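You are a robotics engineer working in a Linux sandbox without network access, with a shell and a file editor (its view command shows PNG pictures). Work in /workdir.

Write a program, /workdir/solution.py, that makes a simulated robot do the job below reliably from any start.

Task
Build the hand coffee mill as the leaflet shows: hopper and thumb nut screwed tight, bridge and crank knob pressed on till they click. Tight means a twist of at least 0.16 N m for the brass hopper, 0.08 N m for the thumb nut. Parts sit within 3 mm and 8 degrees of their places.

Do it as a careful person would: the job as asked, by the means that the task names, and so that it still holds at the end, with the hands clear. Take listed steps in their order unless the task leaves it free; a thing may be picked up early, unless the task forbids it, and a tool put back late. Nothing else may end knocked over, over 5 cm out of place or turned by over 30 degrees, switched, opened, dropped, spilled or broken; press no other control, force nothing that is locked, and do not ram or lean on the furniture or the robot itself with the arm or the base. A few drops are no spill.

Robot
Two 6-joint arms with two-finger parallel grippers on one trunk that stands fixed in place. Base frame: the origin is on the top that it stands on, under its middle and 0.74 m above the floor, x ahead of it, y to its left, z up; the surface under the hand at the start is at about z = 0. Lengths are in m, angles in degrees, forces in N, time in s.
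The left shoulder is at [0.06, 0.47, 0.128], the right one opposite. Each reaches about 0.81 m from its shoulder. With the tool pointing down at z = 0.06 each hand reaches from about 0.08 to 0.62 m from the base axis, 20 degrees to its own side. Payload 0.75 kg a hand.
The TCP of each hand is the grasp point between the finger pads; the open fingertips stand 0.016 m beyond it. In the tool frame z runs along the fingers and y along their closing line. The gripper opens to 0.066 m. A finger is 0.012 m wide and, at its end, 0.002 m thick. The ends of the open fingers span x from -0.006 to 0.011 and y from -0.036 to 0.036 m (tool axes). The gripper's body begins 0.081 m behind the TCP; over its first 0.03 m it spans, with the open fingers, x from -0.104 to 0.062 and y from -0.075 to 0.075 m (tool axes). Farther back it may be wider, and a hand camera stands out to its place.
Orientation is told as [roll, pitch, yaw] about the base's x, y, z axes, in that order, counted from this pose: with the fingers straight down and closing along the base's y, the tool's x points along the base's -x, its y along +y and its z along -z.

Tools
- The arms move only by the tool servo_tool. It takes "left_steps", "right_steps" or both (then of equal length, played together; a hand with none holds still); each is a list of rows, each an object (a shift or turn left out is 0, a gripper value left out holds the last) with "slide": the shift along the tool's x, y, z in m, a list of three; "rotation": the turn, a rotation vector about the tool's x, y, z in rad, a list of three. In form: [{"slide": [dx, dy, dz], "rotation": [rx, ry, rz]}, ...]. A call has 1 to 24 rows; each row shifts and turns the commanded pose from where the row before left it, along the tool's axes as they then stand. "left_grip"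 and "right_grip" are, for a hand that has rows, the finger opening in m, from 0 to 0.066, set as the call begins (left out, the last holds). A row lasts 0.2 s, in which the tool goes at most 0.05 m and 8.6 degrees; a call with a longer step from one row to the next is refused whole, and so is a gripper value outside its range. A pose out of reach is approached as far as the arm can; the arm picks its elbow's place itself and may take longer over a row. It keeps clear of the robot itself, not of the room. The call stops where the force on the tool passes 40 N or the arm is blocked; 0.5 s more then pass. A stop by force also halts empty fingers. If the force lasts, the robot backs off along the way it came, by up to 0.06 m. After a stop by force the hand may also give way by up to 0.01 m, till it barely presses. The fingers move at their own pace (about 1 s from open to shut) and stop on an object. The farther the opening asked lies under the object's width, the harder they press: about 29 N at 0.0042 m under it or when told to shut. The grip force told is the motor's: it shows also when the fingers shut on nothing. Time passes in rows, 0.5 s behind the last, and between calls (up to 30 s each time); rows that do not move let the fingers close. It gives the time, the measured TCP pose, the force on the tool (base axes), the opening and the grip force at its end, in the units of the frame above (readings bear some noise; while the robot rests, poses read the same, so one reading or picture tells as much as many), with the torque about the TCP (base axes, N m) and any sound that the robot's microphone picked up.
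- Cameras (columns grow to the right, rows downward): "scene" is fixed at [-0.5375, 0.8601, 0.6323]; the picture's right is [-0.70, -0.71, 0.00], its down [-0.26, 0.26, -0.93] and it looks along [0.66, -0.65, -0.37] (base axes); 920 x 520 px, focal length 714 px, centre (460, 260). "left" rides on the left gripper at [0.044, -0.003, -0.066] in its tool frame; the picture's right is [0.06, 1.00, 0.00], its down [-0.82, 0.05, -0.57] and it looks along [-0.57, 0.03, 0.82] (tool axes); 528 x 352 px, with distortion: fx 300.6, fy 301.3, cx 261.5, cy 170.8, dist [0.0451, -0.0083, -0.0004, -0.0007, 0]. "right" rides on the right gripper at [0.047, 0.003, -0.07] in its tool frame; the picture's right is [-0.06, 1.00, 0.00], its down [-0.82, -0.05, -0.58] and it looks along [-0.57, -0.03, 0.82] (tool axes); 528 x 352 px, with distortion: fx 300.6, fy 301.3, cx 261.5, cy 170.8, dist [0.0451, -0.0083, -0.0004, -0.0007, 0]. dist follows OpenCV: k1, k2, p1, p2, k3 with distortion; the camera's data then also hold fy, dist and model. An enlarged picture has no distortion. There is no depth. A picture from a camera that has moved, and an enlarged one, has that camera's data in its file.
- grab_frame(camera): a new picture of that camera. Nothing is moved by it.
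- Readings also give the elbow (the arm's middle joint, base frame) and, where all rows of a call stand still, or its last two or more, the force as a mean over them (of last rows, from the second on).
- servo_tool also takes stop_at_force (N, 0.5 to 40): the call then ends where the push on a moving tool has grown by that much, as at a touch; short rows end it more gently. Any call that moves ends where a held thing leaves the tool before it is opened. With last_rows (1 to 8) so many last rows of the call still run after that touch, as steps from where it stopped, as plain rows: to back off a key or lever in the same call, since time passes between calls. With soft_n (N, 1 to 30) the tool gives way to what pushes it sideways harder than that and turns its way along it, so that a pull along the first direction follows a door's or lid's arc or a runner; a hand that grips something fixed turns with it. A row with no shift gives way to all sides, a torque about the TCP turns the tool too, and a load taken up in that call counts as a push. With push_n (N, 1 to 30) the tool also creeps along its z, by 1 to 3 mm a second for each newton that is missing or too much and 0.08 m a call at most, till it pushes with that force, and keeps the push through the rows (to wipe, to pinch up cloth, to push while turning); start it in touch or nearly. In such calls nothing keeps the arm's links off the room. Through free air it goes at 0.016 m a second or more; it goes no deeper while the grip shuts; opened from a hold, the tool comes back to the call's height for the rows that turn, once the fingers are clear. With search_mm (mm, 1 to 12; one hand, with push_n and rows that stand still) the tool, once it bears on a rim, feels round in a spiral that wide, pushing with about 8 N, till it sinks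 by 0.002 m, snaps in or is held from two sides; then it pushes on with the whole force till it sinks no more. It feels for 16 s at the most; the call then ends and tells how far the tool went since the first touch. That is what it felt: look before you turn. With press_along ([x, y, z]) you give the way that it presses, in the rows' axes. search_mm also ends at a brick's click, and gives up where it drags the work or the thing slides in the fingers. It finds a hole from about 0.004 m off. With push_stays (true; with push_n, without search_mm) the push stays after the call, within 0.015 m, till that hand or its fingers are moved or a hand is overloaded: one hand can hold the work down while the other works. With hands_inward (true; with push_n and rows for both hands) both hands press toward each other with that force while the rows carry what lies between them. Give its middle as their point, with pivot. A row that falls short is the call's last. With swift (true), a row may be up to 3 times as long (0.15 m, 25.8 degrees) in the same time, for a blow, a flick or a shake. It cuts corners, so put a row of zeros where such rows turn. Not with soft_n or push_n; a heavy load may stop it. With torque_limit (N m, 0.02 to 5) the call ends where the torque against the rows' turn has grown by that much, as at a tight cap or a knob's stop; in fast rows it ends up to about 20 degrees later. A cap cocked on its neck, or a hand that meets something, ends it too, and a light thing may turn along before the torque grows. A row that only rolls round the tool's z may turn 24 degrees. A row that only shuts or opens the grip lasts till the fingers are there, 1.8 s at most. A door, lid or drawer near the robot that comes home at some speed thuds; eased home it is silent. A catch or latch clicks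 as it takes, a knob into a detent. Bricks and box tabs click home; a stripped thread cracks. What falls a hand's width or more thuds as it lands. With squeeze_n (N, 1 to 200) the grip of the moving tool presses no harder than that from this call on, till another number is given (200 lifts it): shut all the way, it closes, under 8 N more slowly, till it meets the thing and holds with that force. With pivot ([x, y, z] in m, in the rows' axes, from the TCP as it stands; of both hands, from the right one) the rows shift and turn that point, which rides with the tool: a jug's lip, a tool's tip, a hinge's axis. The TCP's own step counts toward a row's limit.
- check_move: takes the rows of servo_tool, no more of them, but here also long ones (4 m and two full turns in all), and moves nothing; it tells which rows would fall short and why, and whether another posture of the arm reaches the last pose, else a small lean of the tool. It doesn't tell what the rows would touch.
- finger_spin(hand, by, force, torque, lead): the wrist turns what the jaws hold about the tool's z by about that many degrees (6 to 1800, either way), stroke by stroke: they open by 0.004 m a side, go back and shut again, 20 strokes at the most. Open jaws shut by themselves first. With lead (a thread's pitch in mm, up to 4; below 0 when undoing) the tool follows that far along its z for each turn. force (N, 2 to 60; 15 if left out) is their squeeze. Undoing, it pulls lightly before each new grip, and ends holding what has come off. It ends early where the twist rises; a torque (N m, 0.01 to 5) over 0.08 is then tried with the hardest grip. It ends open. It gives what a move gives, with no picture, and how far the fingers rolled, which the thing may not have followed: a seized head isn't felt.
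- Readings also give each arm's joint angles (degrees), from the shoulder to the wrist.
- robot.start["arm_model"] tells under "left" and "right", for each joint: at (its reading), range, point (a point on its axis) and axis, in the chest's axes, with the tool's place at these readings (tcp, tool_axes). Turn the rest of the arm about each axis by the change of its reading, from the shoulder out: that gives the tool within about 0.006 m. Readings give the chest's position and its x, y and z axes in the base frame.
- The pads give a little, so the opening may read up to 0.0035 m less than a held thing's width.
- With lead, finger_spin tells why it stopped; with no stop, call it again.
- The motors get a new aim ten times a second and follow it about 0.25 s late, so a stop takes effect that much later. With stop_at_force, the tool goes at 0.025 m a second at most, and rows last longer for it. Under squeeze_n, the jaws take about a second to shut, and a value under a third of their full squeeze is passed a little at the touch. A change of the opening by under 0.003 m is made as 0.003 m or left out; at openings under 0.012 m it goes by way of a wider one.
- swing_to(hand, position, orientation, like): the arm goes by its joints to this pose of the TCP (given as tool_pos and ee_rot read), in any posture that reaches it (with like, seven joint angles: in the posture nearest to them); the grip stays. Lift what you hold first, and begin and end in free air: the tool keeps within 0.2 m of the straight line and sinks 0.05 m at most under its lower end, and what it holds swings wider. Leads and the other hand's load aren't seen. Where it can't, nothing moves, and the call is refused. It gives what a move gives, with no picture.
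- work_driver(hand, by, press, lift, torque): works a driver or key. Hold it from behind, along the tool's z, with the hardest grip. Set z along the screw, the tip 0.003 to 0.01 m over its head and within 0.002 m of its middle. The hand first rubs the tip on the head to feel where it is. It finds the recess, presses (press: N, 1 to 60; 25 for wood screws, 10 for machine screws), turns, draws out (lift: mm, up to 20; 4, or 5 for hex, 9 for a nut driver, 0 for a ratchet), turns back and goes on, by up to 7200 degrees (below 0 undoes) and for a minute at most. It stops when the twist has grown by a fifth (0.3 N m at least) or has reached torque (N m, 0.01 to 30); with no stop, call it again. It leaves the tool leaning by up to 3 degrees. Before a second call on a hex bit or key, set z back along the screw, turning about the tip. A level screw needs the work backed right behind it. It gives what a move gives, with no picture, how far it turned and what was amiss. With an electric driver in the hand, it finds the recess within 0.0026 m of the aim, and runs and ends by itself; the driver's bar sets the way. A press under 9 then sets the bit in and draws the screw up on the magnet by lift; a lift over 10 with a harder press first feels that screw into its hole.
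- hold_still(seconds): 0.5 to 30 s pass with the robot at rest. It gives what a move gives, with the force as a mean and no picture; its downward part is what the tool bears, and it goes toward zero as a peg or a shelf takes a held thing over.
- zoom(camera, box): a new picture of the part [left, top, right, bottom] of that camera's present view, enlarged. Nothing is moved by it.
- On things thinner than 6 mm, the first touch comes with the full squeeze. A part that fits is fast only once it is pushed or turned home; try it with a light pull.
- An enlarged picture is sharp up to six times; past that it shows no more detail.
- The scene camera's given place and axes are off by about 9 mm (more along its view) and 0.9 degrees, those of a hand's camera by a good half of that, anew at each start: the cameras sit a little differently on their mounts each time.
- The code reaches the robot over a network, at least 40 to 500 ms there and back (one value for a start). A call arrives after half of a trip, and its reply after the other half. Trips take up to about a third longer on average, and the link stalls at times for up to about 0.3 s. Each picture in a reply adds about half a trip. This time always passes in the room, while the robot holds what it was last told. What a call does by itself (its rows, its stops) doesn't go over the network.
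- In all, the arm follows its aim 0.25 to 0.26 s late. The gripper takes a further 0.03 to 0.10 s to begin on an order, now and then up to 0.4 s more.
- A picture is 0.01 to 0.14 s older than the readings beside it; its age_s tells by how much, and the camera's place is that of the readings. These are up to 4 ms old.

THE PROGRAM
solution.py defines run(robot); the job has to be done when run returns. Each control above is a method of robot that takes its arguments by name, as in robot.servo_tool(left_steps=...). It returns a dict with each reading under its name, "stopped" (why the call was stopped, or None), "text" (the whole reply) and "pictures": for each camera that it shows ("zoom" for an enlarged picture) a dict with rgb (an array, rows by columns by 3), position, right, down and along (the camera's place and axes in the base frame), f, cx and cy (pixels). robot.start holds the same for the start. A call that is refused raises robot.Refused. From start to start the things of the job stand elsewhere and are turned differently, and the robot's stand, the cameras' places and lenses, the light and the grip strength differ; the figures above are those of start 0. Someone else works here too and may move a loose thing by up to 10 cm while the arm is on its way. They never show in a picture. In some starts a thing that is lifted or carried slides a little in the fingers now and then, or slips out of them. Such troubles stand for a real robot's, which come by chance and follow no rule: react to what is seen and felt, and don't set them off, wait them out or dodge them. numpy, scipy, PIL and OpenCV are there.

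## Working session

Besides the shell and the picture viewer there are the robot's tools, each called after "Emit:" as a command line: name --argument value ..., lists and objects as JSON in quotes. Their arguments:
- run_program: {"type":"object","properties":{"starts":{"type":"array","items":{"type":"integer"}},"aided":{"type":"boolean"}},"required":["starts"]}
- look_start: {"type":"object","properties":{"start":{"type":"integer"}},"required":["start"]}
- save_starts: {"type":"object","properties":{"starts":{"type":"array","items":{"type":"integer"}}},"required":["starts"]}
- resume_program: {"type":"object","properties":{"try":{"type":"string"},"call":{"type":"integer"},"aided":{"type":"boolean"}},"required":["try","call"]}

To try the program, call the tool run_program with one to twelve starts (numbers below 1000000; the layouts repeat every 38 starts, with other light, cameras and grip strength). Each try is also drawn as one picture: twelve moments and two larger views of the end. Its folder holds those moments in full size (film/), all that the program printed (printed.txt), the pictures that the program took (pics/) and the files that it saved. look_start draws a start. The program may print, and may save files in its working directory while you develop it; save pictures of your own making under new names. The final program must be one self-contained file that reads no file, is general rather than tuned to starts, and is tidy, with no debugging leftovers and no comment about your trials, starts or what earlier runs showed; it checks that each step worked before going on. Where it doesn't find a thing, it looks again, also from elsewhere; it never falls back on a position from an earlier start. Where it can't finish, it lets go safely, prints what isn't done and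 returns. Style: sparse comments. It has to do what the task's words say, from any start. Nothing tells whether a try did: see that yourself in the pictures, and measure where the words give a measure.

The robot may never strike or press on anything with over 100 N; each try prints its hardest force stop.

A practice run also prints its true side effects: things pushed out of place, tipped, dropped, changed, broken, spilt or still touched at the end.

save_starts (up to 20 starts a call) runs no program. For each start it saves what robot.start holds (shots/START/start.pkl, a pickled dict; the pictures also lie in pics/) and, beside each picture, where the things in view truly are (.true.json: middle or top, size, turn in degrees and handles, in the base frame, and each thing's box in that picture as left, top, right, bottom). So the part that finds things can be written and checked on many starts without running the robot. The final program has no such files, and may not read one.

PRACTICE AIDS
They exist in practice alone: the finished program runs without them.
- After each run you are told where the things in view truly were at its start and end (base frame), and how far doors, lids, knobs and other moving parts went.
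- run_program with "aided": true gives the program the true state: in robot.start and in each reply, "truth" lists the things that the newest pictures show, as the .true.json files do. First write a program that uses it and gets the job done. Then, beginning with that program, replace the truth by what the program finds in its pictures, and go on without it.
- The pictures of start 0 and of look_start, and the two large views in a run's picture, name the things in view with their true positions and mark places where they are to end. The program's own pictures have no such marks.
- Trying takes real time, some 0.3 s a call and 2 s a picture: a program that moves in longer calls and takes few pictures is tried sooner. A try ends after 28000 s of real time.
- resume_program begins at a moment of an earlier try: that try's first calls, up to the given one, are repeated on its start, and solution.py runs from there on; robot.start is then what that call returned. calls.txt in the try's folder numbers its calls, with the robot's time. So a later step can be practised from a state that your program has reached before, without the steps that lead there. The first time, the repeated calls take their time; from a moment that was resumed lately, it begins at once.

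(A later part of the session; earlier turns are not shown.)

```bash
cd /workdir; cat src/p0_base.py src/p1_shape.py src/p2_parts.py
```

```text
"""Builds the hand coffee mill: every part is found and steered by fitting its outline in the hand cameras."""
import numpy as np
import cv2
from scipy.spatial import ConvexHull
from scipy.spatial.transform import Rotation

MM = 1e-3
DEG = np.pi / 180
EX, EY, EZ = np.eye(3)


# ---------------------------------------------------------------- poses

def unit(v):
    v = np.asarray(v, float)
    return v / (np.linalg.norm(v, axis=-1, keepdims=True) + 1e-12)


def norm(v):
    return float(np.linalg.norm(v))


def wrap(angle, period=2 * np.pi):
    return (angle + period / 2) % period - period / 2


def rot(vector):
    return cv2.Rodrigues(np.asarray(vector, float))[0]


def rotvec(matrix):
    return Rotation.from_matrix(matrix[:3, :3]).as_rotvec()


def pose(p=(0, 0, 0), turn=None):
    T = np.eye(4)
    T[:3, 3] = p
    if turn is not None:
        turn = np.asarray(turn, float)
        T[:3, :3] = turn if turn.ndim == 2 else rot(turn)
    return T


def inv(T):
    return pose(-T[:3, :3].T @ T[:3, 3], T[:3, :3].T)


def apply(T, points):
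    return np.asarray(points) @ T[:3, :3].T + T[:3, 3]


def shifted(T, by):
    return pose(T[:3, 3] + by, T[:3, :3])


def nudged(T, step):
    """Shifts a pose and turns it about its own origin, both in the outer axes."""
    return pose(T[:3, 3] + step[:3], rot(step[3:]) @ T[:3, :3])


def gap_to(A, B):
    return np.r_[B[:3, 3] - A[:3, 3], rotvec(B[:3, :3] @ A[:3, :3].T)]


def squared_up(matrix):
    u, _, v = np.linalg.svd(np.asarray(matrix, float))
    return u @ v


def turn_between(a, b):
    axis = np.cross(unit(a), unit(b))
    return unit(axis) * np.arctan2(norm(axis), unit(a) @ unit(b))


def heading(v):
    return float(np.arctan2(v[1], v[0]))


def level(angle):
    return np.array([np.cos(angle), np.sin(angle), 0.0])


def tilt_of(T):
    return float(np.arccos(np.clip(T[2, 2], -1, 1)))


# ---------------------------------------------------------------- shapes

class Shape:
    """Solids that hide what lies behind them, and the edges that show in a picture. Built in mm."""

    def __init__(self, round_=False):
        self.round = round_
        self.points, self.tangents, self.weights = np.zeros((0, 3)), np.zeros((0, 3)), np.zeros(0)
        self.bands, self.walls, self.hulls = np.zeros((0, 6)), [], []
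        self.corners = np.zeros((0, 3))

    def _add(self, points, tangents, weight):
        self.points = np.vstack([self.points, points * MM])
        self.tangents = np.vstack([self.tangents, tangents])
        self.weights = np.r_[self.weights, np.full(len(points), weight)]
        return self

    def circle(self, r, z, n=40, at=(0, 0), weight=1.0, arc=(0, 360)):
        a = (arc[0] + (np.arange(n) + 0.5) / n * (arc[1] - arc[0])) * DEG
        ring = np.c_[at[0] + r * np.cos(a), at[1] + r * np.sin(a), np.full(n, z)]
        return self._add(ring, np.c_[-np.sin(a), np.cos(a), np.zeros(n)], weight)

    def line(self, a, b, n=12, weight=1.0):
        a, b = np.array(a, float), np.array(b, float)
        s = (np.arange(n)[:, None] + 0.5) / n
        return self._add(a + s * (b - a), np.tile(unit(b - a), (n, 1)), weight)

    def loop(self, corners, n=12, weight=1.0):
        for a, b in zip(corners, corners[1:] + corners[:1]):
            self.line(a, b, n, weight)
        return self

    def wall(self, r0, z0, r1, z1, n=8, at=(0, 0), weight=1.0):
        """The two outlines of a round wall, which depend on where it is seen from."""
        self.walls.append((np.array([r0, z0, r1, z1, *at]) * MM, n, weight))
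        return self

    def lathe(self, profile, at=(0, 0)):
        p = np.array(profile, float)
        bands = np.c_[p, np.roll(p, -1, 0), np.tile(at, (len(p), 1))]
        self.bands = np.vstack([self.bands, bands[np.maximum(bands[:, 0], bands[:, 2]) > 0] * MM])
        r, a = p[:, 0].max(), np.arange(12) * np.pi / 6
        rims = [np.c_[at[0] + r * np.cos(a), at[1] + r * np.sin(a), np.full(12, z)] for z in (p[:, 1].min(), p[:, 1].max())]
        self.corners = np.vstack([self.corners, np.vstack(rims) * MM])
        return self

    def hull(self, corners):
        corners = np.array(corners, float) * MM
        self.hulls.append(np.unique(ConvexHull(corners).equations.round(9), axis=0))
        self.corners = np.vstack([self.corners, corners])
        return self

    def block(self, xs, ys, zs):
        return self.hull([(x, y, z) for x in xs for y in ys for z in zs])

    def edges(self, eye):
        points, tangents, weights = [self.points], [self.tangents], [self.weights]
        for (r0, z0, r1, z1, x, y), n, weight in self.walls:
            e = eye - (x, y, 0)
            cosine = (r0 + (r1 - r0) * (e[2] - z0) / (z1 - z0)) / (np.hypot(e[0], e[1]) + 1e-9)
            for side in (-1, 1):
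                out = level(heading(e) + side * np.arccos(np.clip(cosine, -1, 1)))
                a, b = out * (r0 + 2e-5) + (x, y, z0), out * (r1 + 2e-5) + (x, y, z1)
                points.append(a + (np.arange(n)[:, None] + 0.5) / n * (b - a))
                tangents.append(np.tile(unit(b - a), (n, 1)))
                weights.append(np.full(n, weight if abs(cosine) < 0.98 else 0.0))
        return np.vstack(points), np.vstack(tangents), np.concatenate(weights)

    def hides(self, points, eye, skin=0.5 * MM):
        """Which of the points cannot be seen from the eye."""
        rays = eye - points
        reach = np.linalg.norm(rays, axis=1)
        rays = rays / reach[:, None]
        hidden = np.zeros(len(points), bool)
        with np.errstate(divide='ignore', invalid='ignore'):
            for planes in self.hulls:
                rate = rays @ planes[:, :3].T
                t = -(points @ planes[:, :3].T + planes[:, 3]) / np.where(abs(rate) < 1e-9, 1e-9, rate)
                first = np.maximum(np.where(rate < 0, t, -1).max(1), 0)
                hidden |= np.minimum(np.where(rate >= 0, t, 9).min(1), reach) - first > skin
            if len(self.bands):
                r0, z0, r1, z1, x, y = self.bands.T
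                px, py, pz = points[:, :1] - x, points[:, 1:2] - y, points[:, 2:] - z0
                dx, dy, dz = rays[:, :1], rays[:, 1:2], rays[:, 2:]
                flat = abs(z1 - z0) < 1e-7
                t = -pz / dz
                r = np.hypot(px + t * dx, py + t * dy)
                hit = flat & (t > skin) & (t < reach[:, None]) & ((r - r0) * (r - r1) < 0)
                slope = (r1 - r0) / np.where(flat, 1, z1 - z0)
                rim = r0 + slope * pz
                a = dx * dx + dy * dy - (slope * dz) ** 2
                b = px * dx + py * dy - rim * slope * dz
                root = np.sqrt(b * b - a * (px * px + py * py - rim * rim))
                for t in ((-b + root) / a, (-b - root) / a):
                    z = pz + t * dz
                    hit |= ~flat & (t > skin) & (t < reach[:, None]) & (z * (z - z1 + z0) < 0)
                hidden |= hit.any(1)
        return hidden


# ---------------------------------------------------------------- the kit

def square(half, z):
    return [(-half, -half, z), (half, -half, z), (half, half, z), (-half, half, z)]


def case_shape(front=True):
    s = Shape()
    s.block((-61.6, 61.6), (-61.6, 61.6), (0, 12)).loop(square(61.6, 12.1), 10).loop(square(61.6, 0.4), 10, 0.6)
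    s.block((-56, 56), (-56, 56), (54, 74)).loop(square(56, 74), 16).loop(square(56, 54), 10, 0.6)
    for x, y, _ in square(1, 0):
        s.line((56 * x, 56 * y, 54), (56 * x, 56 * y, 74), 4).line((51.9 * x, 51.9 * y, 12), (51.9 * x, 51.9 * y, 54), 6)
    a, b, c, d = square(51.9, 12.1)
    s.line(b, c, 10).line(c, d, 10).line(d, a, 10)
    if front:
        s.block((-51.9, -28.6), (-51.9, 51.9), (12, 54)).block((28.6, 51.9), (-51.9, 51.9), (12, 54))
        s.block((-29, 29), (40, 51.9), (12, 54))
        for x in (-1, 1):
            s.line((51.9 * x, -51.9, 12.1), (28.6 * x, -51.9, 12.1), 4).line((28.6 * x, -51.9, 12), (28.6 * x, -51.9, 54), 8)
    else:
        s.block((-51.9, 51.9), (-51.9, 51.9), (12, 54)).line(a, b, 10)
    rim = [(34, 74), (34, 78), (26.2, 78), (26.2, 86.7), (23.9, 86.7), (23.9, 77.5), (11.3, 77.5), (11.3, 74.05)]
    s.lathe(rim).circle(4.2, 74.05, 16).wall(26.2, 78, 26.2, 86.7, 3)
    for r, z in rim:
        s.circle(r, z + 0.05, 36 if r > 20 else 20, weight=0.5 if z in (78, 77.5) and r < 30 else 1)
    return s


CASE, PLAIN_CASE = case_shape(), case_shape(False)
```

```bash
cd /workdir; cat src/p3_fit.py src/p4_arm.py
```

```text
# ---------------------------------------------------------------- fitting a shape to pictures

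class View:
    """An undistorted picture. Poses that go with it are in its camera's axes."""

    def __init__(self, picture):
        self.rgb = picture['rgb']
        self.f, self.centre = picture['f'], np.array([picture['cx'], picture['cy']]) - 0.5
        self.size = np.array(self.rgb.shape[1::-1])
        self.told = pose(picture['position'], squared_up(np.c_[picture['right'], picture['down'], picture['along']]))
        self.tone = cv2.GaussianBlur(self.rgb.astype(np.float32), (0, 0), 0.7) + 25

    def pixels(self, points):
        points = np.asarray(points)
        return points[..., :2] / np.maximum(points[..., 2:], 1e-3) * self.f + self.centre

    def rays(self, pixels):
        xy = (np.asarray(pixels, float) - self.centre) / self.f
        return np.concatenate([xy, np.ones_like(xy[..., :1])], -1)

    def inside(self, pixels, margin=2):
        return ((pixels > margin) & (pixels < self.size - 1 - margin)).all(-1)

    def steps(self, pixels, normals, reach):
        """The change in tone along each normal from -reach to reach pixels, and the tone there."""
        along = np.arange(-reach - 1, reach + 2, dtype=np.float32)[None, :, None]
        line = pixels[:, None].astype(np.float32) + along * normals[:, None].astype(np.float32)
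        aside = (normals[:, None, ::-1] * (1, -1)).astype(np.float32)
        tone = sum(cv2.remap(self.tone, line + k * aside, None, cv2.INTER_LINEAR, borderMode=cv2.BORDER_REPLICATE)
                   for k in (-2.5, -1.25, 0, 1.25, 2.5)) / 5
        change = (tone[:, 2:] - tone[:, :-2]) / 2
        grey = change.mean(2, keepdims=True)
        return np.sqrt(grey[..., 0] ** 2 + 2 * ((change - grey) ** 2).mean(2)), tone[:, 1:-1].mean(2)


def outline(view, shape, T, blockers=()):
    """The visible edge points of a shape: places in the camera, pixels, normals in the picture, weights, indices."""
    eye = inv(T)[:3, 3]
    local, tangents, weights = shape.edges(eye)
    points = apply(T, local)
    pixels = view.pixels(points)
    keep = np.flatnonzero((weights > 0) & (points[:, 2] > 0.01) & view.inside(pixels, 3))
    keep = keep[~shape.hides(local[keep], eye)]
    for other, where in blockers:
        back = inv(where)
        keep = keep[~other.hides(apply(back, points[keep]), back[:3, 3])]
    points, pixels = points[keep], pixels[keep]
    way = unit(view.pixels(points + 1e-4 * tangents[keep] @ T[:3, :3].T) - pixels)
    return points, pixels, way[:, ::-1] * (1, -1), weights[keep], keep


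def clarity(strength):
    return strength ** 2 / (strength ** 2 + 0.022 ** 2)


def nearest_edges(view, pixels, normals, spread):
    """For each point the likeliest edge along its normal: its distance in pixels and how much it counts."""
    reach = int(np.clip(2.5 * spread, 3, 60))
    s, tone = view.steps(pixels, normals, reach)
    peak = (s[:, 1:-1] >= s[:, :-2]) & (s[:, 1:-1] > s[:, 2:])
    mid = (s / tone)[:, 1:-1]
    away = np.arange(1 - reach, reach)
    worth = peak * clarity(mid) * (mid / (mid.max(1, keepdims=True) + 1e-9)) ** 0.3 * np.exp(-0.5 * (away / spread) ** 2)
    rows, best = np.arange(len(s)), worth.argmax(1)
    a, b, c = s[rows, best], s[rows, best + 1], s[rows, best + 2]
    return away[best] + np.clip(0.5 * (a - c) / (a - 2 * b + c - 1e-9), -0.5, 0.5), (clarity(mid) * peak)[rows, best]


def pixel_rates(view, points, normals, origin):
    """How far each point moves along its normal for a shift of the shape and a turn about its origin."""
    z = points[:, 2:]
    shift = view.f / z * np.c_[normals, -(normals * points[:, :2]).sum(1) / z[:, 0]]
    return np.c_[shift, np.cross(points - origin, shift)]


def stiffness(shift, turn):
    return np.diag(1 / np.r_[np.broadcast_to(shift, 3), np.broadcast_to(turn, 3)] ** 2)


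class Fit:
    def __init__(self, T, score, count, firmness):
        self.T, self.score, self.count, self.firmness = T, score, count, firmness


def refine(views, shape, T, prior, blockers=(), spreads=(6, 4, 3, 2, 1.5, 1.2), around=None):
    """Moves the pose till the shape's edges lie on the pictures' edges; the prior ties it to where it is expected."""
    around = T if around is None else around
    score, count, H = 0.0, 0, np.zeros((6, 6))
    for spread in spreads:
        rates, misses, counts, weights = [], [], [], []
        for view in views:
            points, pixels, normals, weight, _ = outline(view, shape, T, blockers)
            if len(points):
                miss, clear = nearest_edges(view, pixels, normals, spread)
                rates.append(pixel_rates(view, points, normals, T[:3, 3]))
                misses.append(miss)
                counts.append(clear * weight)
                weights.append(weight)
        if not rates:
            return Fit(T, 0.0, 0, H)
        J, miss, worth = np.vstack(rates), np.concatenate(misses), np.concatenate(counts)
        pull, step = gap_to(T, around), np.zeros(6)
        for _ in range(4):
            w = worth / (1 + ((miss - J @ step) / (0.6 * spread)) ** 2) ** 2 / (0.7 + 0.5 * spread) ** 2
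            H = (J.T * w) @ J
            step = np.linalg.solve(H + prior, J.T @ (w * miss) + prior @ pull)
        T = nudged(T, step)
        count = len(miss)
        score = float(worth @ np.exp(-0.5 * (miss - J @ step) ** 2) / np.concatenate(weights).sum())
    return Fit(T, score, count, H)


def slide_search(view, shape, T, reach, blockers=(), keep=3):
    """The poses, shifted across the picture by up to so many pixels, at which most edges are met."""
    _, pixels, normals, weights, _ = outline(view, shape, T, blockers)
    if len(pixels) < 8:
        return []
    pitch = max(1.5, reach / 22)
    radius = int(reach / pitch)
    scale = 1 / pitch
    small = cv2.resize(np.log(cv2.GaussianBlur(view.tone, (0, 0), 0.35 * pitch)), None, fx=scale, fy=scale, interpolation=cv2.INTER_AREA)
    gx, gy = (cv2.Sobel(small, cv2.CV_32F, *d, ksize=3, scale=0.125) for d in ((1, 0), (0, 1)))
    xx, xy, yy = (gx * gx).mean(2), (gx * gy).mean(2), (gy * gy).mean(2)
    size = np.sqrt(xx + yy)
    worth = clarity(0.7 * size) * size / np.maximum(cv2.dilate(size, np.ones((3, 3))), 1e-6) / (xx + yy + 1e-9)
    pad = radius + 1
    cos2, sin2 = (np.pad(a * worth, pad) for a in (xx - yy, 2 * xy))
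    total = np.zeros((2 * radius + 1, 2 * radius + 1), np.float32)
    for (u, v), (nx, ny), weight in zip(np.round((pixels + 0.5) * scale - 0.5).astype(int) + pad, normals, weights):
        window = np.s_[v - radius:v + radius + 1, u - radius:u + radius + 1]
        total += weight * np.maximum(cos2[window] * (nx * nx - ny * ny) + sin2[window] * (2 * nx * ny), 0) ** 2
    away = np.arange(-radius, radius + 1)
    total = cv2.GaussianBlur(total, (0, 0), 0.6) * (1 - 0.1 * (away ** 2 + away[:, None] ** 2) / radius ** 2)
    rows, cols = np.nonzero(total >= cv2.dilate(total, np.ones((5, 5))))
    found = []
    for k in np.argsort(-total[rows, cols])[:keep]:
        ray = view.rays(view.pixels(T[:3, 3]) + pitch * np.array([away[cols[k]], away[rows[k]]]))
        found.append((float(total[rows[k], cols[k]] / weights.sum()), pose(unit(ray) * norm(T[:3, 3]), T[:3, :3])))
    return found


# ---------------------------------------------------------------- one arm

FINGERS_DOWN = np.diag([-1.0, 1.0, -1.0])
OPEN = 0.066
TIP = 0.016
SAG = np.array([0, 2.35, 1.8, 6.4, 2.0, 0]) * DEG
PLAY = np.array([0.22, 0.7, 0.6, 0.14, 0.2, 0.38]) * DEG
GAIN = np.array([43, 265, 227, 10.4, 37, 10.4])
ERROR_SIZES = np.r_[np.array([1.5, 1.2, 1.2, 4, 4, 4]) * DEG, [4 * MM] * 3, [0.45 * DEG] * 3, np.array([1.0, 1.5, 2.0, 2.0]) * DEG]


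class Trouble(Exception):
    pass


def hand_turn(facing, lean=0.0):
    """The tool's axes: the camera looks toward `facing`, and the fingers lean that way from straight down."""
    return rot(EZ * facing) @ rot(-EY * lean) @ FINGERS_DOWN


class Arm:
    """Kinematics and motion. Poses are true ones: the errors learnt from pictures are taken into account."""

    def __init__(self, robot, side):
        self.robot, self.side = robot, side
        self.sign = 1 if side == 'left' else -1
        start, used = robot.start, [0, 1, 3, 4, 5, 6]
        model = start['arm_model'][side]
        chest = pose(start['chest position'], squared_up(np.transpose(start['chest axes'])))
        self.q0 = np.array(model['at'])[used] * DEG
        self.limits = np.array(model['range'])[used] * DEG
        self.pivots = apply(chest, np.array(model['point'])[used])
        self.axes = unit(np.array(model['axis'])[used]) @ chest[:3, :3].T
        self.home = chest @ pose(model['tcp'], squared_up(np.transpose(model['tool_axes'])))
        self.shoulder = self.pivots[1]
        picture = start['pictures'][side]
        self.told_mount = inv(self.home) @ View(picture).told
        self.lens = picture['f'], np.array([picture['cx'], picture['cy']]), np.array(picture['rgb'].shape[1::-1])
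        self.errors = np.zeros(16)
        self.q, self.gap, self.force, self.reply = self.q0.copy(), start[side + '_finger_gap'], np.zeros(3), start
        self.lag = np.zeros(6)
        self.drift = np.zeros((6, 2))
        self.drift_doubt = np.tile(np.diag([0.2, 0.1]) ** 2 * DEG ** 2, (6, 1, 1))
        self.aim = self.chain(self.q - SAG * self.load(self.q))[0]
        self.held = None

    def chain(self, q):
        R, t = np.eye(3), np.zeros(3)
        axes, pivots = np.empty((6, 3)), np.empty((6, 3))
        for j in range(6):
            axes[j], pivots[j] = R @ self.axes[j], R @ self.pivots[j] + t
            R = R @ rot(self.axes[j] * (q[j] - self.q0[j]))
            t = pivots[j] - R @ self.pivots[j]
        T = pose(t, R) @ self.home
        return T, np.vstack([np.cross(axes, T[:3, 3] - pivots).T, axes.T]), pivots

    def load(self, q):
        T, J, _ = self.chain(q)
        return J.T @ np.r_[-EZ, 0.1 * T[1, 2], -0.1 * T[0, 2], 0]

    def bend(self, q):
        return self.errors[:6] + np.r_[0, self.errors[12:], 0] * self.load(q)

    def tool(self, q=None):
        q = self.q if q is None else q
        return self.chain(q + self.bend(q))[0]

    @property
    def mount(self):
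        return self.told_mount @ pose(self.errors[6:9], self.errors[9:12])

    def invert(self, T, q):
        q = q.copy()
        for _ in range(25):
            now, J, _ = self.chain(q)
            miss = gap_to(now, T)
            if abs(miss).max() < 1e-6:
                return q
            step = np.linalg.solve(J.T @ J + 1e-7 * np.eye(6), J.T @ miss)
            q += step / max(1, abs(step).max() / 0.5)
        return None

    def solve(self, T, near=None):
        """The motor angles for a true pose, or None."""
        if near is None:
            wrist = T[:3, 3] - 0.2 * T[:3, 2] - self.shoulder
            if norm(wrist) > 0.6:
                return None
            near = np.array([0, 0, 100, 0, 75, 0]) * DEG
            near[0] = wrap(self.q0[0] + self.axes[0, 2] * (heading(wrist) - heading(self.pivots[4] - self.shoulder)))
            seed = self.chain(near)[0]
            near[5] = rotvec(seed.T[:3, :3] @ rot(turn_between(T[:3, 2], seed[:3, 2])) @ T[:3, :3])[2] * (self.axes[5] @ self.home[:3, 2])
            q = self.solve(T, near)
            if q is not None:
                q[5] = wrap(q[5])
            return q
        q = self.invert(T, near + self.bend(near))
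        return None if q is None else q - self.bend(q - self.errors[:6])

    def room(self, q):
        """The least angle left to a joint's end or to a stretched or flipped posture."""
        if q is None:
            return -1.0
        return float(min((q - self.limits[:, 0]).min(), (self.limits[:, 1] - q).min(), q[2] - 22 * DEG, q[4] - 12 * DEG))

    def read(self, reply):
        side = self.side
        if side + '_tool_pos' in reply:
            turn = Rotation.from_euler('xyz', reply[side + '_ee_rot'], degrees=True).as_matrix() @ FINGERS_DOWN
            q = np.array(reply[side + '_joint angles'])[[0, 1, 3, 4, 5, 6]] * DEG
            fine = self.invert(pose(reply[side + '_tool_pos'], turn), q)
            self.q = fine if fine is not None and abs(fine - q).max() < DEG else q
            self.gap, self.force, self.reply = reply[side + '_finger_gap'], np.array(reply[side + '_ft_force']), reply

    def aim_for(self, q, lag):
        return q - SAG * self.load(q) - self.drift[:, 0] + (PLAY + self.drift[:, 1]) * lag

    def send(self, aims, grip=None, **options):
        """Plays commanded joint angles, one a row. Returns why the arm stopped, if it did."""
        rows = []
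        for q in aims:
            T = self.chain(q)[0]
            first, gap = self.aim, gap_to(self.aim, T)
            parts = int(max(norm(gap[:3]) / 0.048, norm(gap[3:]) / (8.3 * DEG))) + 1
            for k in range(1, parts + 1):
                goal = nudged(first, gap * k / parts)
                step, self.aim = inv(self.aim) @ goal, goal
                rows.append({'slide': step[:3, 3].tolist(), 'rotation': rotvec(step).tolist()})
        if grip is not None:
            options[self.side + '_grip'] = float(np.clip(grip, 0, OPEN))
        rows = rows or [{'slide': [0.0, 0.0, 0.0]}]
        for first in range(0, len(rows), 24):
            reply = self.robot.servo_tool(**{self.side + '_steps': rows[first:first + 24]}, **options)
            options.pop(self.side + '_grip', None)
            self.read(reply)
            if reply['stopped'] or 'short' in reply['text']:
                self.resync()
                return reply['stopped'] or 'fell short'
        return None

    def resync(self):
        self.aim, self.lag = self.chain(self.q)[0], np.zeros(6)

    def play(self, path, grip=None, learn=True, **options):
        """Follows motor angles, leading each joint by its friction, and then takes the lead off so that it rests."""
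        aims, before, start = [], self.q, self.q
        for q in path:
            self.lag = np.clip(self.lag + (q - before) / (0.03 * DEG), -1, 1)
            aims.append(self.aim_for(q, self.lag))
            before = q
        lag, self.lag = self.lag, np.zeros(6)
        stop = self.send(aims + aims[-1:] * 2 + [self.aim_for(before, self.lag)], grip, **options)
        if learn and not stop:
            self.learn(self.q - before, lag, abs(before - start).max())
        return stop

    def learn(self, miss, lag, travel):
        for j in np.flatnonzero(abs(lag) > 0.99):
            doubt = self.drift_doubt[j] + np.diag([0.03 * DEG + min(0.01 * travel, 0.2 * DEG), 0.01 * DEG]) ** 2
            h = np.array([1, -lag[j]])
            gain = doubt @ h / (h @ doubt @ h + (0.05 * DEG) ** 2)
            self.drift[j] += gain * np.clip(miss[j], -0.6 * DEG, 0.6 * DEG)
            self.drift_doubt[j] = doubt - np.outer(gain, h @ doubt)

    @staticmethod
    def timing(rows):
        n = int(np.ceil(rows + min(2.0, 1.5 * rows)))
        speed = np.minimum(np.minimum(np.arange(n) + 0.5, n - 0.5 - np.arange(n)), 2.5)
        return np.cumsum(speed) / speed.sum()

    def straight(self, T, speed=0.1, start=None):
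        q = self.q if start is None else start
        first = self.tool(q)
        gap, path = gap_to(first, T), []
        for s in self.timing(max(norm(gap[:3]) / (0.2 * speed), norm(gap[3:]) / (6.5 * DEG), 0.01)):
            q = self.solve(nudged(first, gap * s), q)
            if self.room(q) < -8 * DEG or (q < self.limits[:, 0]).any() or (q > self.limits[:, 1]).any():
                raise Trouble('a pose is out of reach of the %s arm' % self.side)
            path.append(q)
        return path

    def move(self, T, speed=0.1, grip=None, **options):
        return self.play(self.straight(T, speed), grip, **options)

    def settle(self, T, within=0.4 * MM, tries=6):
        """Corrects the rest position till the fingertips are that close to the pose."""
        for _ in range(tries):
            if self.miss(T) < within:
                break
            if self.play(self.straight(T, 0.05)):
                break
        return self.miss(T)

    def miss(self, T):
        gap = gap_to(self.tool(), T)
        return max(norm(gap[:3] * (1, 1, 0.6)), 0.06 * norm(gap[3:]))

    def grip(self, opening, **options):
        return self.send([], opening, **options)

    def look(self, target=None, size=None):
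        """A picture that just holds a ball of that size at the target; else the whole view."""
        f, centre, full = self.lens
        box = np.r_[0, 0, full]
        if target is not None:
            p = apply(inv(self.tool() @ self.mount), target)
            half = np.clip(f * size / 2 / max(p[2], 0.02), full[1] / 12, full[1] / 2) * np.array([full[0] / full[1], 1])
            middle = np.clip(centre + f * p[:2] / max(p[2], 0.02), half, full - half)
            box = np.r_[middle - half, middle + half]
        return self.snap(box)

    def snap(self, box):
        view = View(self.robot.zoom(camera=self.side, box=[int(round(v)) for v in box])['pictures']['zoom'])
        q = self.invert(view.told @ inv(self.told_mount), self.q)
        if q is not None and abs(q - self.q).max() < 2 * DEG:
            self.q = q
        view.arm, view.q, view.gap = self, self.q, self.gap
        return view

    def camera(self, q=None):
        return self.tool(q) @ self.mount

    def pose_to_see(self, target, facing, lean, distance):
        turn = hand_turn(facing, lean)
        eye = np.asarray(target) - turn @ self.mount[:3, 2] * distance
        return pose(eye - turn @ self.mount[:3, 3], turn)
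```

```bash
cd /workdir; cat src/p5_calib.py dev/t1.py dev/x0.py dev/vz.py dev/build.py dev/mont.py
```

```text
# ---------------------------------------------------------------- learning the arms' errors

def skew(v):
    return np.array([[0, -v[2], v[1]], [v[2], 0, -v[0]], [-v[1], v[0], 0]])


class Calibration:
    """Joint, bending and camera errors of both arms, fitted to sightings of the case and of the fingertips."""

    def __init__(self, arms):
        self.arms, self.sightings, self.tips, self.stands = arms, [], {}, []

    @property
    def case(self):
        x, y, yaw = self.stands[-1]
        return pose((x, y, 0), EZ * yaw)

    def new_stand(self, T):
        self.stands.append(np.array([T[0, 3], T[1, 3], heading(T[:3, 0])]))

    def add(self, view, fit):
        doubt = np.linalg.inv(fit.firmness + stiffness(0.02, 0.2)) + np.linalg.inv(stiffness(0.35 * MM, 0.15 * DEG))
        self.sightings.append((view.arm, view.q, fit.T, np.linalg.inv(doubt), len(self.stands) - 1))
        self.solve()

    def solve(self):
        for _ in range(4):
            n = 32 + 3 * len(self.stands)
            H, g = np.eye(n) * 1e-2, np.zeros(n)
            for k, arm in enumerate(self.arms):
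                own = np.arange(16 * k, 16 * k + 16)
                H[own, own] += ERROR_SIZES ** -2
                g[own] -= arm.errors / ERROR_SIZES ** 2
                if arm in self.tips:
                    seen, firmness = self.tips[arm]
                    J = np.block([[np.eye(3), -skew(seen[:3, 3])], [np.zeros((3, 3)), np.eye(3)]])
                    miss = gap_to(seen, inv(arm.mount))
                    H[np.ix_(own[6:12], own[6:12])] += J.T @ firmness @ J
                    g[own[6:12]] += J.T @ firmness @ miss
            for arm, q, seen, firmness, stand in self.sightings:
                tool, rates, _ = arm.chain(q + arm.bend(q))
                camera = tool @ arm.mount
                back, where = camera[:3, :3].T, camera @ seen
                rates[:3] += np.cross(rates[3:].T, where[:3, 3] - tool[:3, 3]).T
                J, k = np.zeros((6, n)), 16 * self.arms.index(arm)
                J[:, k:k + 6] = np.vstack([back @ rates[:3], back @ rates[3:]])
                J[:, k + 6:k + 12] = np.block([[np.eye(3), -skew(seen[:3, 3])], [np.zeros((3, 3)), np.eye(3)]])
                J[:, k + 12:k + 16] = J[:, k + 1:k + 5] * arm.load(q)[1:5]
                J[:3, 32 + 3 * stand:34 + 3 * stand], J[3:, 34 + 3 * stand] = -back[:, :2], -back[:, 2]
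                x, y, yaw = self.stands[stand]
                miss = gap_to(seen, inv(camera) @ pose((x, y, 0), EZ * yaw))
                miss[3:] -= back[:, 2] * np.round(miss[3:] @ back[:, 2] / (np.pi / 2)) * np.pi / 2
                weight = firmness / (1 + miss @ firmness @ miss / 60) if len(self.sightings) > 12 else firmness
                H += J.T @ weight @ J
                g += J.T @ weight @ miss
            step = np.linalg.solve(H, g)
            for k, arm in enumerate(self.arms):
                arm.errors = arm.errors + step[16 * k:16 * k + 16]
            self.stands = list(np.array(self.stands).reshape(-1, 3) + step[32:].reshape(-1, 3))

import pickle
np.set_printoptions(precision=2,suppress=True,linewidth=200)
def swing(arm,T):
    q1=arm.solve(T)
    if arm.room(q1)<0: print('no',T[:3,3]); return False
    q0=arm.q; a=arm.tool(); path=[]
    n=max(norm(T[:3,3]-a[:3,3])/0.04,abs(q1-q0).max()/(7*DEG),norm(gap_to(a,T)[3:])/(7*DEG))
    for s in arm.timing(n):
        q=q0+s*(q1-q0); X=arm.tool(q); X[2,3]=max(X[2,3],a[2,3]+s*(T[2,3]-a[2,3])); qq=arm.solve(X,q); path.append(q if qq is None else qq)
    st=arm.play(path)
    if st: print('STOP',st)
    return True
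def run(robot):
    robot=Log(robot)
    T=truth(robot.start); names={}
    for t in T: names.setdefault(t['name'],t)
    t=names['mill case']; Tc=pose(np.array(t['centre'])*[1,1,0],EZ*t['yaw']*DEG)
    arms=[Arm(robot,'left'),Arm(robot,'right')]; cal=Calibration(arms); cal.new_stand(Tc)
    park=lambda a:swing(a,pose((0.27,0.36*a.sign,0.25),hand_turn(-a.sign*0.5)))
    park(arms[1]); keep=[]
    for arm in arms:
        for facing,lean,dist in [(60,10,.26),(5,10,.25),(-30,25,.25),(110,5,.24),(170,-10,.25),(60,35,.27),(60,-10,.2),(30,0,.18)]:
            P=arm.pose_to_see(Tc[:3,3]+EZ*0.06,-arm.sign*facing*DEG,lean*DEG,dist)
            if not swing(arm,P): continue
            m0=gap_to(arm.tool(),P)
            v=arm.look(Tc[:3,3]+EZ*0.05,0.17); E=inv(arm.camera())@cal.case
            fs=[refine([v],CASE,T1,stiffness(0.02,0.1),spreads=(12,10,8,6,5,4,3,2,1.5,1.2)) for sc,T1 in slide_search(v,CASE,E,70)]
            f=max(fs,key=lambda f:f.score); g=gap_to(E,f.T); cal.add(v,f)
            print(arm.side,facing,lean,'miss',m0[:3]/MM,'score',round(f.score,2),'innov',g[:3]/MM,g[3:]/DEG)
        print(arm.errors[:6]/DEG,arm.errors[6:9]/MM,arm.errors[9:]/DEG,cal.stands,arm.drift.T/DEG)
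        rng=np.random.default_rng(0)
        for i in range(10):
            P=pose(np.array([0.19,0,0.2])+rng.uniform(-.02,.02,3),hand_turn(-arm.sign*70*DEG+rng.uniform(-.3,.3)))
            if i==0: swing(arm,P)
            else: arm.move(P)
            ms=[arm.miss(P)]
            for k in range(5):
                if ms[-1]<0.3*MM: break
                ms.append(arm.settle(P,0.3*MM,1))
            P2=shifted(P,-0.02*EZ); arm.move(P2,0.03); g=gap_to(arm.tool(),P2)
            print(np.array(ms)/MM,'down',g[:3]/MM,g[3:]/DEG,arm.force)
        print(arm.drift.T/DEG)
        swing(arm,pose((0.15,0.2*arm.sign,0.22),hand_turn(-arm.sign*0.5)))
        for g in (0.066,0.05,0.035,0.02,0.066):
            arm.grip(g); v=arm.snap([110,20,418,225]); keep.append(('fingers',arm.side,robot.n,arm.gap,arm.mount))
        for n in (['ball bearing','cone burr','ring burr','brass hopper','grounds drawer','spindle'] if arm.sign>0 else ['hopper lid','spacer','crank','bearing bridge','thumb nut','crank knob']):
            t=names[n]; c=np.array(t['centre']); f0=heading(c-arm.shoulder)
            for df,lean in [(0,-20),(0,10),(50,30),(-60,0),(-20,38)]:
                d=0.19 if max(t['size'])>0.05 else 0.16
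                if n=='spindle':
                    c=np.array(t['centre'])+EZ*(0.05 if df in(0,50) else -0.0); d=0.14 if df in (0,50) else 0.24; lean=max(lean,15)+(10 if df==0 and lean>0 else 0)
                P=arm.pose_to_see(c,f0+df*DEG,lean*DEG,d+(0.03 if lean>20 else 0))
                if not swing(arm,pose(np.r_[P[:2,3],0.2],P[:3,:3])): continue
                try: arm.move(P)
                except Trouble: continue
                v=arm.look(c,(max(t['size']) if n!='spindle' or d>0.2 else 0.03)*1.15+0.012); keep.append((n,arm.side,robot.n,arm.gap,arm.camera()))
                arm.move(pose(np.r_[P[:2,3],0.2],P[:3,:3]),0.2)
        park(arm)
    pickle.dump(keep,open('keep.pkl','wb'))
import numpy as np, cv2, time, os, pickle
from scipy.spatial.transform import Rotation as Rot
R0=np.diag([-1.,1.,-1.])
def rot_of(rpy): return Rot.from_euler('xyz',rpy,degrees=True).as_matrix()@R0
def rpy_of(R): return Rot.from_matrix(R@R0).as_euler('xyz',degrees=True)
def save(n,p): cv2.imwrite(n+'.png',p['rgb'][:,:,::-1])
CAM={'left':np.array([0.044,-0.003,-0.066]),'right':np.array([0.047,0.003,-0.07])}
def unit(v): v=np.array(v,float); return v/np.linalg.norm(v)
def view_pose(hand,P,dist,yaw,pitch):
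    R=rot_of([0,pitch,yaw])
    al=R@unit([-0.57,0.03 if hand=='left' else -0.03,0.82])
    c=np.array(P)-al*dist
    return c-R@CAM[hand],R
def proj(p,P):
    d=np.array(P)-p['position']; z=d@p['along']
    return np.array([p['cx']+p['f']*(d@p['right'])/z,p['cy']+p['f']*(d@p['down'])/z]),z
def truth(r):
    t=r['truth']
    return t['things'] if isinstance(t,dict) else t
class Log:
    def __init__(s,robot):
        s.r=robot; s.start=robot.start; s.Refused=robot.Refused; s.f=open('log.pkl','wb'); s.n=0
        s.put('start',{},robot.start)
    def put(s,name,kw,r):
        d={k:v for k,v in r.items() if k not in('pictures','scene','left','right')}
        d['pictures']={}
        for c,p in r.get('pictures',{}).items():
            q={k:v for k,v in p.items() if k!='rgb'}
            q['jpg']=cv2.imencode('.jpg',p['rgb'][:,:,::-1],[1,96,cv2.IMWRITE_JPEG_SAMPLING_FACTOR,cv2.IMWRITE_JPEG_SAMPLING_FACTOR_444])[1].tobytes()
            d['pictures'][c]=q
        pickle.dump((s.n,name,kw,d),s.f); s.f.flush()
    def note(s,**kw): s.put('note',kw,{})
    def __getattr__(s,name):
        fn=getattr(s.r,name)
        def call(**kw):
            s.n+=1
            r=fn(**kw); s.put(name,kw,r); return r
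        return call
def load(run):
    import glob
    f=open(glob.glob(f'/workdir/runs/{run:03d}_*/log.pkl')[0] if isinstance(run,int) else run,'rb'); out=[]
    while True:
        try: out.append(pickle.load(f))
        except EOFError: return out
def rgb(p): return cv2.imdecode(np.frombuffer(p['jpg'],np.uint8),1)[:,:,::-1]
class Kin:
    def __init__(s,start,hand):
        m=start['arm_model'][hand]; k=[0,1,3,4,5,6]
        s.q0=np.radians(np.array(m['at'])[k]); s.pt=np.array(m['point'])[k]+[0,0,0.128]; s.ax=np.array([unit(m['axis'][i]) for i in k])
        s.p=np.array(m['tcp'])+[0,0,0.128]; R=np.array(m['tool_axes']).T; u,_,v=np.linalg.svd(R); s.R=u@v
    def fk(s,q,jac=False):
        R=np.eye(3); t=np.zeros(3); A=[];P=[]
        for a,p,d in zip(s.ax,s.pt,q-s.q0):
            A.append(R@a); P.append(R@p+t)
            Rj=Rot.from_rotvec(a*d).as_matrix(); t=t+R@(p-Rj@p); R=R@Rj
        p=R@s.p+t
        if jac:
            A=np.array(A); return p,R@s.R,np.vstack([np.cross(A,p-np.array(P)).T,A.T])
        return p,R@s.R
    def ik(s,p,R,q):
        q=q.copy()
        for i in range(20):
            p1,R1,J=s.fk(q,True); e=np.r_[p-p1,Rot.from_matrix(R@R1.T).as_rotvec()]
            q+=np.linalg.solve(J.T@J+1e-9*np.eye(6),J.T@e)
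            if abs(e).max()<1e-8: break
        return q
def qof(r,h): return np.radians(np.array(r[h+'_joint angles'])[[0,1,3,4,5,6]])
import sys,glob,os
from x0 import load,rgb,Log,Kin,qof,truth,rot_of,rpy_of
from mont import mont
for _f in sorted(glob.glob('/workdir/src/p*.py')): exec(compile(open(_f).read(),_f,'exec'))
np.set_printoptions(precision=2,suppress=True,linewidth=200)
def mkview(p):
    q=dict(p); q['rgb']=rgb(p); return View(q)
def draw(view,items,blockers=(),s=1,gain=1.0):
    im=view.rgb[:,:,::-1].astype(np.float32)
    im=np.ascontiguousarray((255*(im/255)**(1/gain)).astype(np.uint8))
    im=cv2.resize(im,None,fx=s,fy=s,interpolation=cv2.INTER_CUBIC)
    cols=[(0,255,0),(255,0,255),(0,255,255),(255,255,0),(0,0,255)]
    for k,(sh,T) in enumerate(items):
        _,px,n,_,_=outline(view,sh,T,blockers)
        for p in px: cv2.circle(im,tuple(np.round(((p+0.5)*s-0.5)*8).astype(int)),8 if s>1 else 6,cols[k%5],-1,cv2.LINE_AA,3)
    return im
def fit_dims(build,dims,data,free=None,spreads=(4,3,2,2,1.5,1.2,1.2),prior_mm=1.0,verbose=True,sig={}):
    """data: list of [view,T,blockers]; joint fit of dims and poses"""
    free=list(dims) if free is None else free; d0=dict(dims); dims=dict(dims)
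    for sp in spreads:
        sh=build(dims); shs=[build({**dims,k:dims[k]+0.01}) for k in free]
        S=np.diag([1/sig.get(k,prior_mm)**2 for k in free]); g=S@np.array([d0[k]-dims[k] for k in free]); keep=[]
        for item in data:
            v,T,bl=item
            pts,px,n,w,idx=outline(v,sh,T,bl)
            if len(pts)<10: keep.append(None); continue
            miss,cl=nearest_edges(v,px,n,sp); J=pixel_rates(v,pts,n,T[:3,3]); eye=inv(T)[:3,3]
            D=np.array([((v.pixels(apply(T,s.edges(eye)[0][idx]))-px)*n).sum(1)/0.01 for s in shs]).T
            w=w*cl/(1+(miss/(0.7*sp))**2)**2
            H=(J.T*w)@J+stiffness(0.01,0.1); B=(J.T*w)@D; Hi=np.linalg.inv(H); b=J.T@(w*miss)
            S+=(D.T*w)@D-B.T@Hi@B; g+=D.T@(w*miss)-B.T@Hi@b; keep.append((Hi,B,b))
        dd=np.linalg.solve(S,g)
        for k,x in zip(free,dd): dims[k]+=x
        for item,kk in zip(data,keep):
            if kk: item[1]=nudged(item[1],kk[0]@(kk[2]-kk[1]@dd))
    sd=np.sqrt(np.diag(np.linalg.inv(S)))
    if verbose: print(' '.join(f'{k}={dims[k]:.2f}({s:.2f})' for k,s in zip(free,sd)))
    return dims
def tpose(t):
    return pose(np.array(t['centre'])-[0,0,t['size'][2]/2],[0,0,t['yaw']*DEG])
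import glob,sys
src=''.join(open(f).read() for f in sorted(glob.glob('/workdir/src/p*.py')))
if len(sys.argv)>1:
    src+='\n\nimport sys; sys.path.insert(0,"/workdir/dev")\nfrom x0 import Log,truth\n'+open(sys.argv[1]).read()
open('/workdir/solution.py','w').write(src.rstrip()+'\n')
compile(src,'solution.py','exec')
import cv2,numpy as np,sys,glob
def mont(files,out='/tmp/a.png',cols=3,w=528,flip=False,label=True):
    ims=[]
    for f in files:
        im=cv2.imread(f) if isinstance(f,str) else f
        if im is None: continue
        if flip: im=im[::-1,::-1]
        h=int(w*2/3)
        s=min(w/im.shape[1],h/im.shape[0]); im=cv2.resize(im,None,fx=s,fy=s,interpolation=cv2.INTER_AREA if s<1 else cv2.INTER_LINEAR)
        c=np.zeros((h,w,3),np.uint8); c[:min(h,im.shape[0]),:min(w,im.shape[1])]=im[:h,:w]
        if label and isinstance(f,str): cv2.putText(c,f.split('/')[-1][:-4],(3,13),0,0.45,(0,255,255),1)
        ims.append(c)
    while len(ims)%cols: ims.append(np.zeros_like(ims[0]))
    cv2.imwrite(out,np.vstack([np.hstack(ims[i:i+cols]) for i in range(0,len(ims),cols)]))
if __name__=='__main__':
    import argparse
    a=argparse.ArgumentParser(); a.add_argument('f',nargs='+'); a.add_argument('-o',default='/tmp/a.png'); a.add_argument('-c',type=int,default=3); a.add_argument('-w',type=int,default=528); a.add_argument('-r',action='store_true')
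    a=a.parse_args(); mont(a.f,a.o,a.c,a.w,a.r)
```

View /workdir/start0/pics/000_scene.png

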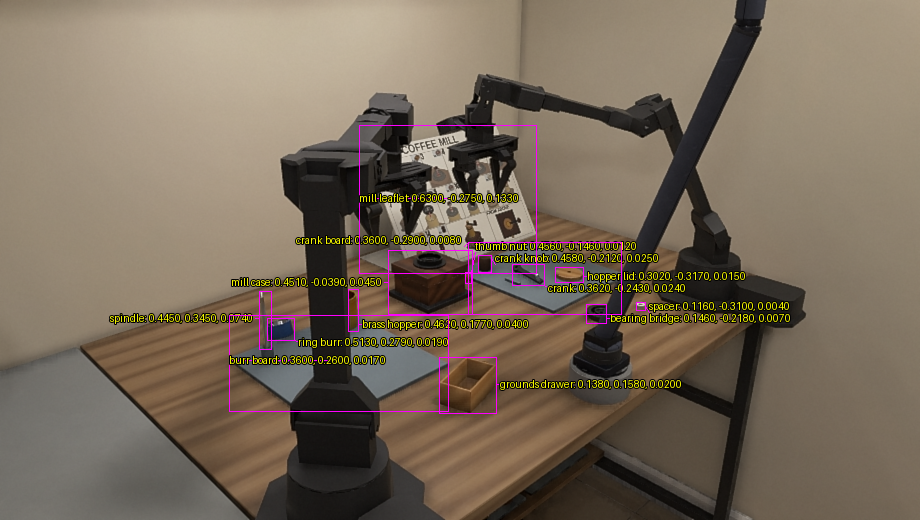

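```bash
cd /workdir; ls runs/009_start14 runs/009_start14/film; cat runs/009_start14/printed.txt | head -90; ls pics shots/14 shots/14/pics
```

```text
runs/009_start14:
calls.txt
film
film.png
keep.pkl
log.pkl
pics
printed.txt
solution.py

runs/009_start14/film:
00_0s.png
01_43s.png
02_68s.png
03_103s.png
04_149s.png
05_214s.png
06_273s.png
07_378s.png
08_524s.png
09_685s.png
10_761s.png
11_851s.png
left 60 10 miss [-0.82 -0.6   1.  ] score 0.79 innov [7.14 4.82 0.69] [-0.67  0.07  1.2 ]
left 5 10 miss [ 0.01  0.68 -0.43] score 0.78 innov [ 1.41 -3.98 -3.65] [ 0.13 -0.47 -0.24]
no [ 0.21 -0.08  0.14]
left 110 5 miss [ 1.48 -0.25  1.81] score 0.79 innov [0.36 0.14 0.16] [ 0.21 -0.18 -0.28]
no [0.4  0.01 0.21]
left 60 35 miss [-1.16  2.29 -4.08] score 0.74 innov [0.96 0.34 0.01] [-0.1   0.46  0.75]
left 60 -10 miss [-0.51  0.41  2.75] score 0.78 innov [-0.08 -0.39 -0.28] [ 0.03 -0.02 -0.05]
left 30 0 miss [ 1.11 -1.85  3.13] score 0.77 innov [ 0.01 -0.02 -0.61] [-0.01 -0.05 -0.1 ]
[-0.01  0.35 -0.24  1.01  0.83  0.18] [-6.75 -0.99 -0.33] [-0.33  0.09  0.15 -0.28  0.31  0.19  0.61] [array([ 0.33, -0.01,  0.74])] [[-0.09  0.38  0.11  0.23 -0.07 -0.01]
 [ 0.04 -0.13 -0.28  0.01 -0.16 -0.09]]
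[2.09 2.89 1.1  0.83 0.92 0.58] down [ 0.73 -1.22  0.83] [-0.25 -0.09 -0.11] [-1.   2.  -2.7]
[0.92 0.71 0.63 0.92 1.   1.67] down [-0.3  -0.51  1.22] [-0.35 -0.11 -0.08] [-2.   8.4 -3.4]
[1.39 0.97 0.46 1.12 0.41 1.32] down [0.18 0.92 1.11] [ 0.17 -0.08  0.04] [  3.3 -11.4   2.6]
[2.25 0.67 3.21 1.77 1.05 2.08] down [ 0.23  1.07 -2.37] [ 0.34  0.14 -0.01] [-1.9  8.2 -3.8]
[1.38 1.36 0.76 1.46 0.45 1.71] down [ 0.1  -0.72 -1.21] [-0.02  0.09 -0.04] [ 0.2  0.8 -2. ]
[2.1  1.3  1.41 1.55 1.47 1.01] down [-0.4  -0.1  -0.66] [0.07 0.14 0.05] [-0.4  5.  -2.6]
[2.48 1.72 1.27 0.54 1.96 1.25] down [ 1.03 -0.32 -0.51] [ 0.03 -0.01  0.06] [-3.6  8.9 -5.3]
[1.58 1.44 1.26 0.85 0.92 0.28] down [-0.83  0.43  0.23] [ 0.14 -0.08 -0.06] [ 0.9 -4.5  0.8]
[1.11 1.37 0.4  0.92 0.7  0.91] down [ 1.1  -1.11  1.28] [-0.42  0.09 -0.11] [-1.4  6.2 -5.1]
[1.09 0.97 1.27 0.98 0.85 0.96] down [-0.64  0.28 -0.36] [ 0.24 -0.06 -0.23] [ 0.3  1.6 -1.9]
[[-0.12  0.14  0.09  0.01 -0.09  0.03]
 [ 0.05 -0.08 -0.44 -0.1  -0.3  -0.19]]
no [0.48 0.25 0.2 ]
right 60 10 miss [-0.04 -0.66  3.37] score 0.81 innov [-6.15 14.08 -7.07] [-1.3  -1.99  0.27]
right 5 10 miss [-1.15 -0.04 -1.94] score 0.82 innov [ 6.73 -6.5  -2.33] [ 0.42  0.22 -0.44]
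no [0.2  0.07 0.14]
right 110 5 miss [0.9  0.7  2.67] score 0.81 innov [0.93 1.79 0.66] [0.05 0.48 0.37]
no [ 0.41 -0.03  0.22]
right 60 35 miss [ 0.01  0.01 -2.8 ] score 0.75 innov [-0.74 -0.49 -1.85] [-0.22 -0.16 -0.3 ]
right 60 -10 miss [-1.86 -0.39  3.05] score 0.78 innov [-0.03  0.28 -0.12] [-0.12 -0.08  0.01]
right 30 0 miss [ 0.95 -1.38  3.41] score 0.8 innov [-0.02 -0.27 -0.38] [ 0.02 -0.15 -0.01]
[-0.62  0.09  0.3   1.16  0.99 -2.41] [-1.43 -2.34 11.84] [ 0.04  0.27  0.17 -0.23 -0.19 -0.69  0.11] [array([ 0.33, -0.01,  0.74])] [[ 0.01  0.59 -0.32  0.03  0.18  0.11]
 [ 0.05 -0.17 -0.14 -0.05 -0.19 -0.07]]
[2.51 1.28 0.97 1.26 0.64 1.95] down [0.16 0.85 1.28] [ 0.33 -0.02 -0.03] [ 0.4  0.9 -1.6]
[1.99 1.23 1.94 1.21 1.46 2.47] down [ 0.45 -0.33 -0.64] [-0.15 -0.06 -0.  ] [ 3.3 12.7  3.3]
[2.61 1.28 0.7  1.34 0.78 1.62] down [-0.12 -0.17  1.03] [0.02 0.05 0.09] [ 5.4 16.7  5.4]
[1.4  3.3  0.86 1.63 1.06 0.3 ] down [-0.71 -2.22 -1.22] [-0.31  0.1  -0.06] [3.4 9.3 3.8]
[2.18 0.64 1.17 0.53 0.79 0.55] down [-0.42 -1.23 -0.67] [-0.12  0.08  0.05] [1.2 4.6 1. ]
[1.05 1.57 1.22 0.67 1.34 0.78] down [-0.48  0.73  0.42] [ 0.02  0.11 -0.01] [-0.7 -1.8 -1.6]
[0.93 0.62 1.05 2.82 0.81 0.55] down [ 0.36 -0.75 -0.96] [-0.22 -0.04 -0.25] [2.5 8.4 2.8]
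[1.83 1.67 1.68 0.25] down [-0.44 -0.52  0.08] [-0.15  0.16  0.03] [ 2.2 10.3  3.2]
[1.5  2.29 1.43 0.61 0.76 1.54] down [ 0.2   0.83 -0.95] [0.03 0.1  0.05] [-0.7 -3.5 -3.3]
[1.51 1.91 2.3  1.48 2.95 2.45] down [-0.41  1.49  0.16] [ 0.17  0.06 -0.02] [-3.2 -9.9 -4.7]
[[-0.   -0.15  0.43 -0.08 -0.08 -0.12]
 [ 0.05  0.18 -0.23  0.02 -0.24 -0.15]]
STOP stopped in row 7 (right hand): the arm was blocked (upper arm on something outside); the commanded pose is now the measured one
STOP stopped in row 4 (right hand): the arm was blocked (upper arm on something outside); the commanded pose is now the measured one
STOP stopped in row 5 (right hand): the arm was blocked (upper arm on something outside); the commanded pose is now the measured one
STOP stopped in row 6 (right hand): the arm was blocked (upper arm on something outside); the commanded pose is now the measured one
STOP stopped in row 9 (right hand): the force on the tool passed its limit at 42 N (the readings are from after the stop); the commanded pose is now the measured one
STOP stopped in row 10 (right hand): the arm was blocked (upper arm on something outside); the commanded pose is now the measured one
STOP stopped in row 8 (right hand): the arm was blocked (upper arm on something outside); the commanded pose is now the measured one
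STOP stopped in row 10 (right hand): the arm was blocked (upper arm on something outside); the commanded pose is now the measured one
pics:

shots/14:
pics
start.pkl

shots/14/pics:
000_left.json
000_left.png
000_left.true.json
000_right.json
000_right.png
000_right.true.json
000_scene.json
000_scene.png
000_scene.true.json
```

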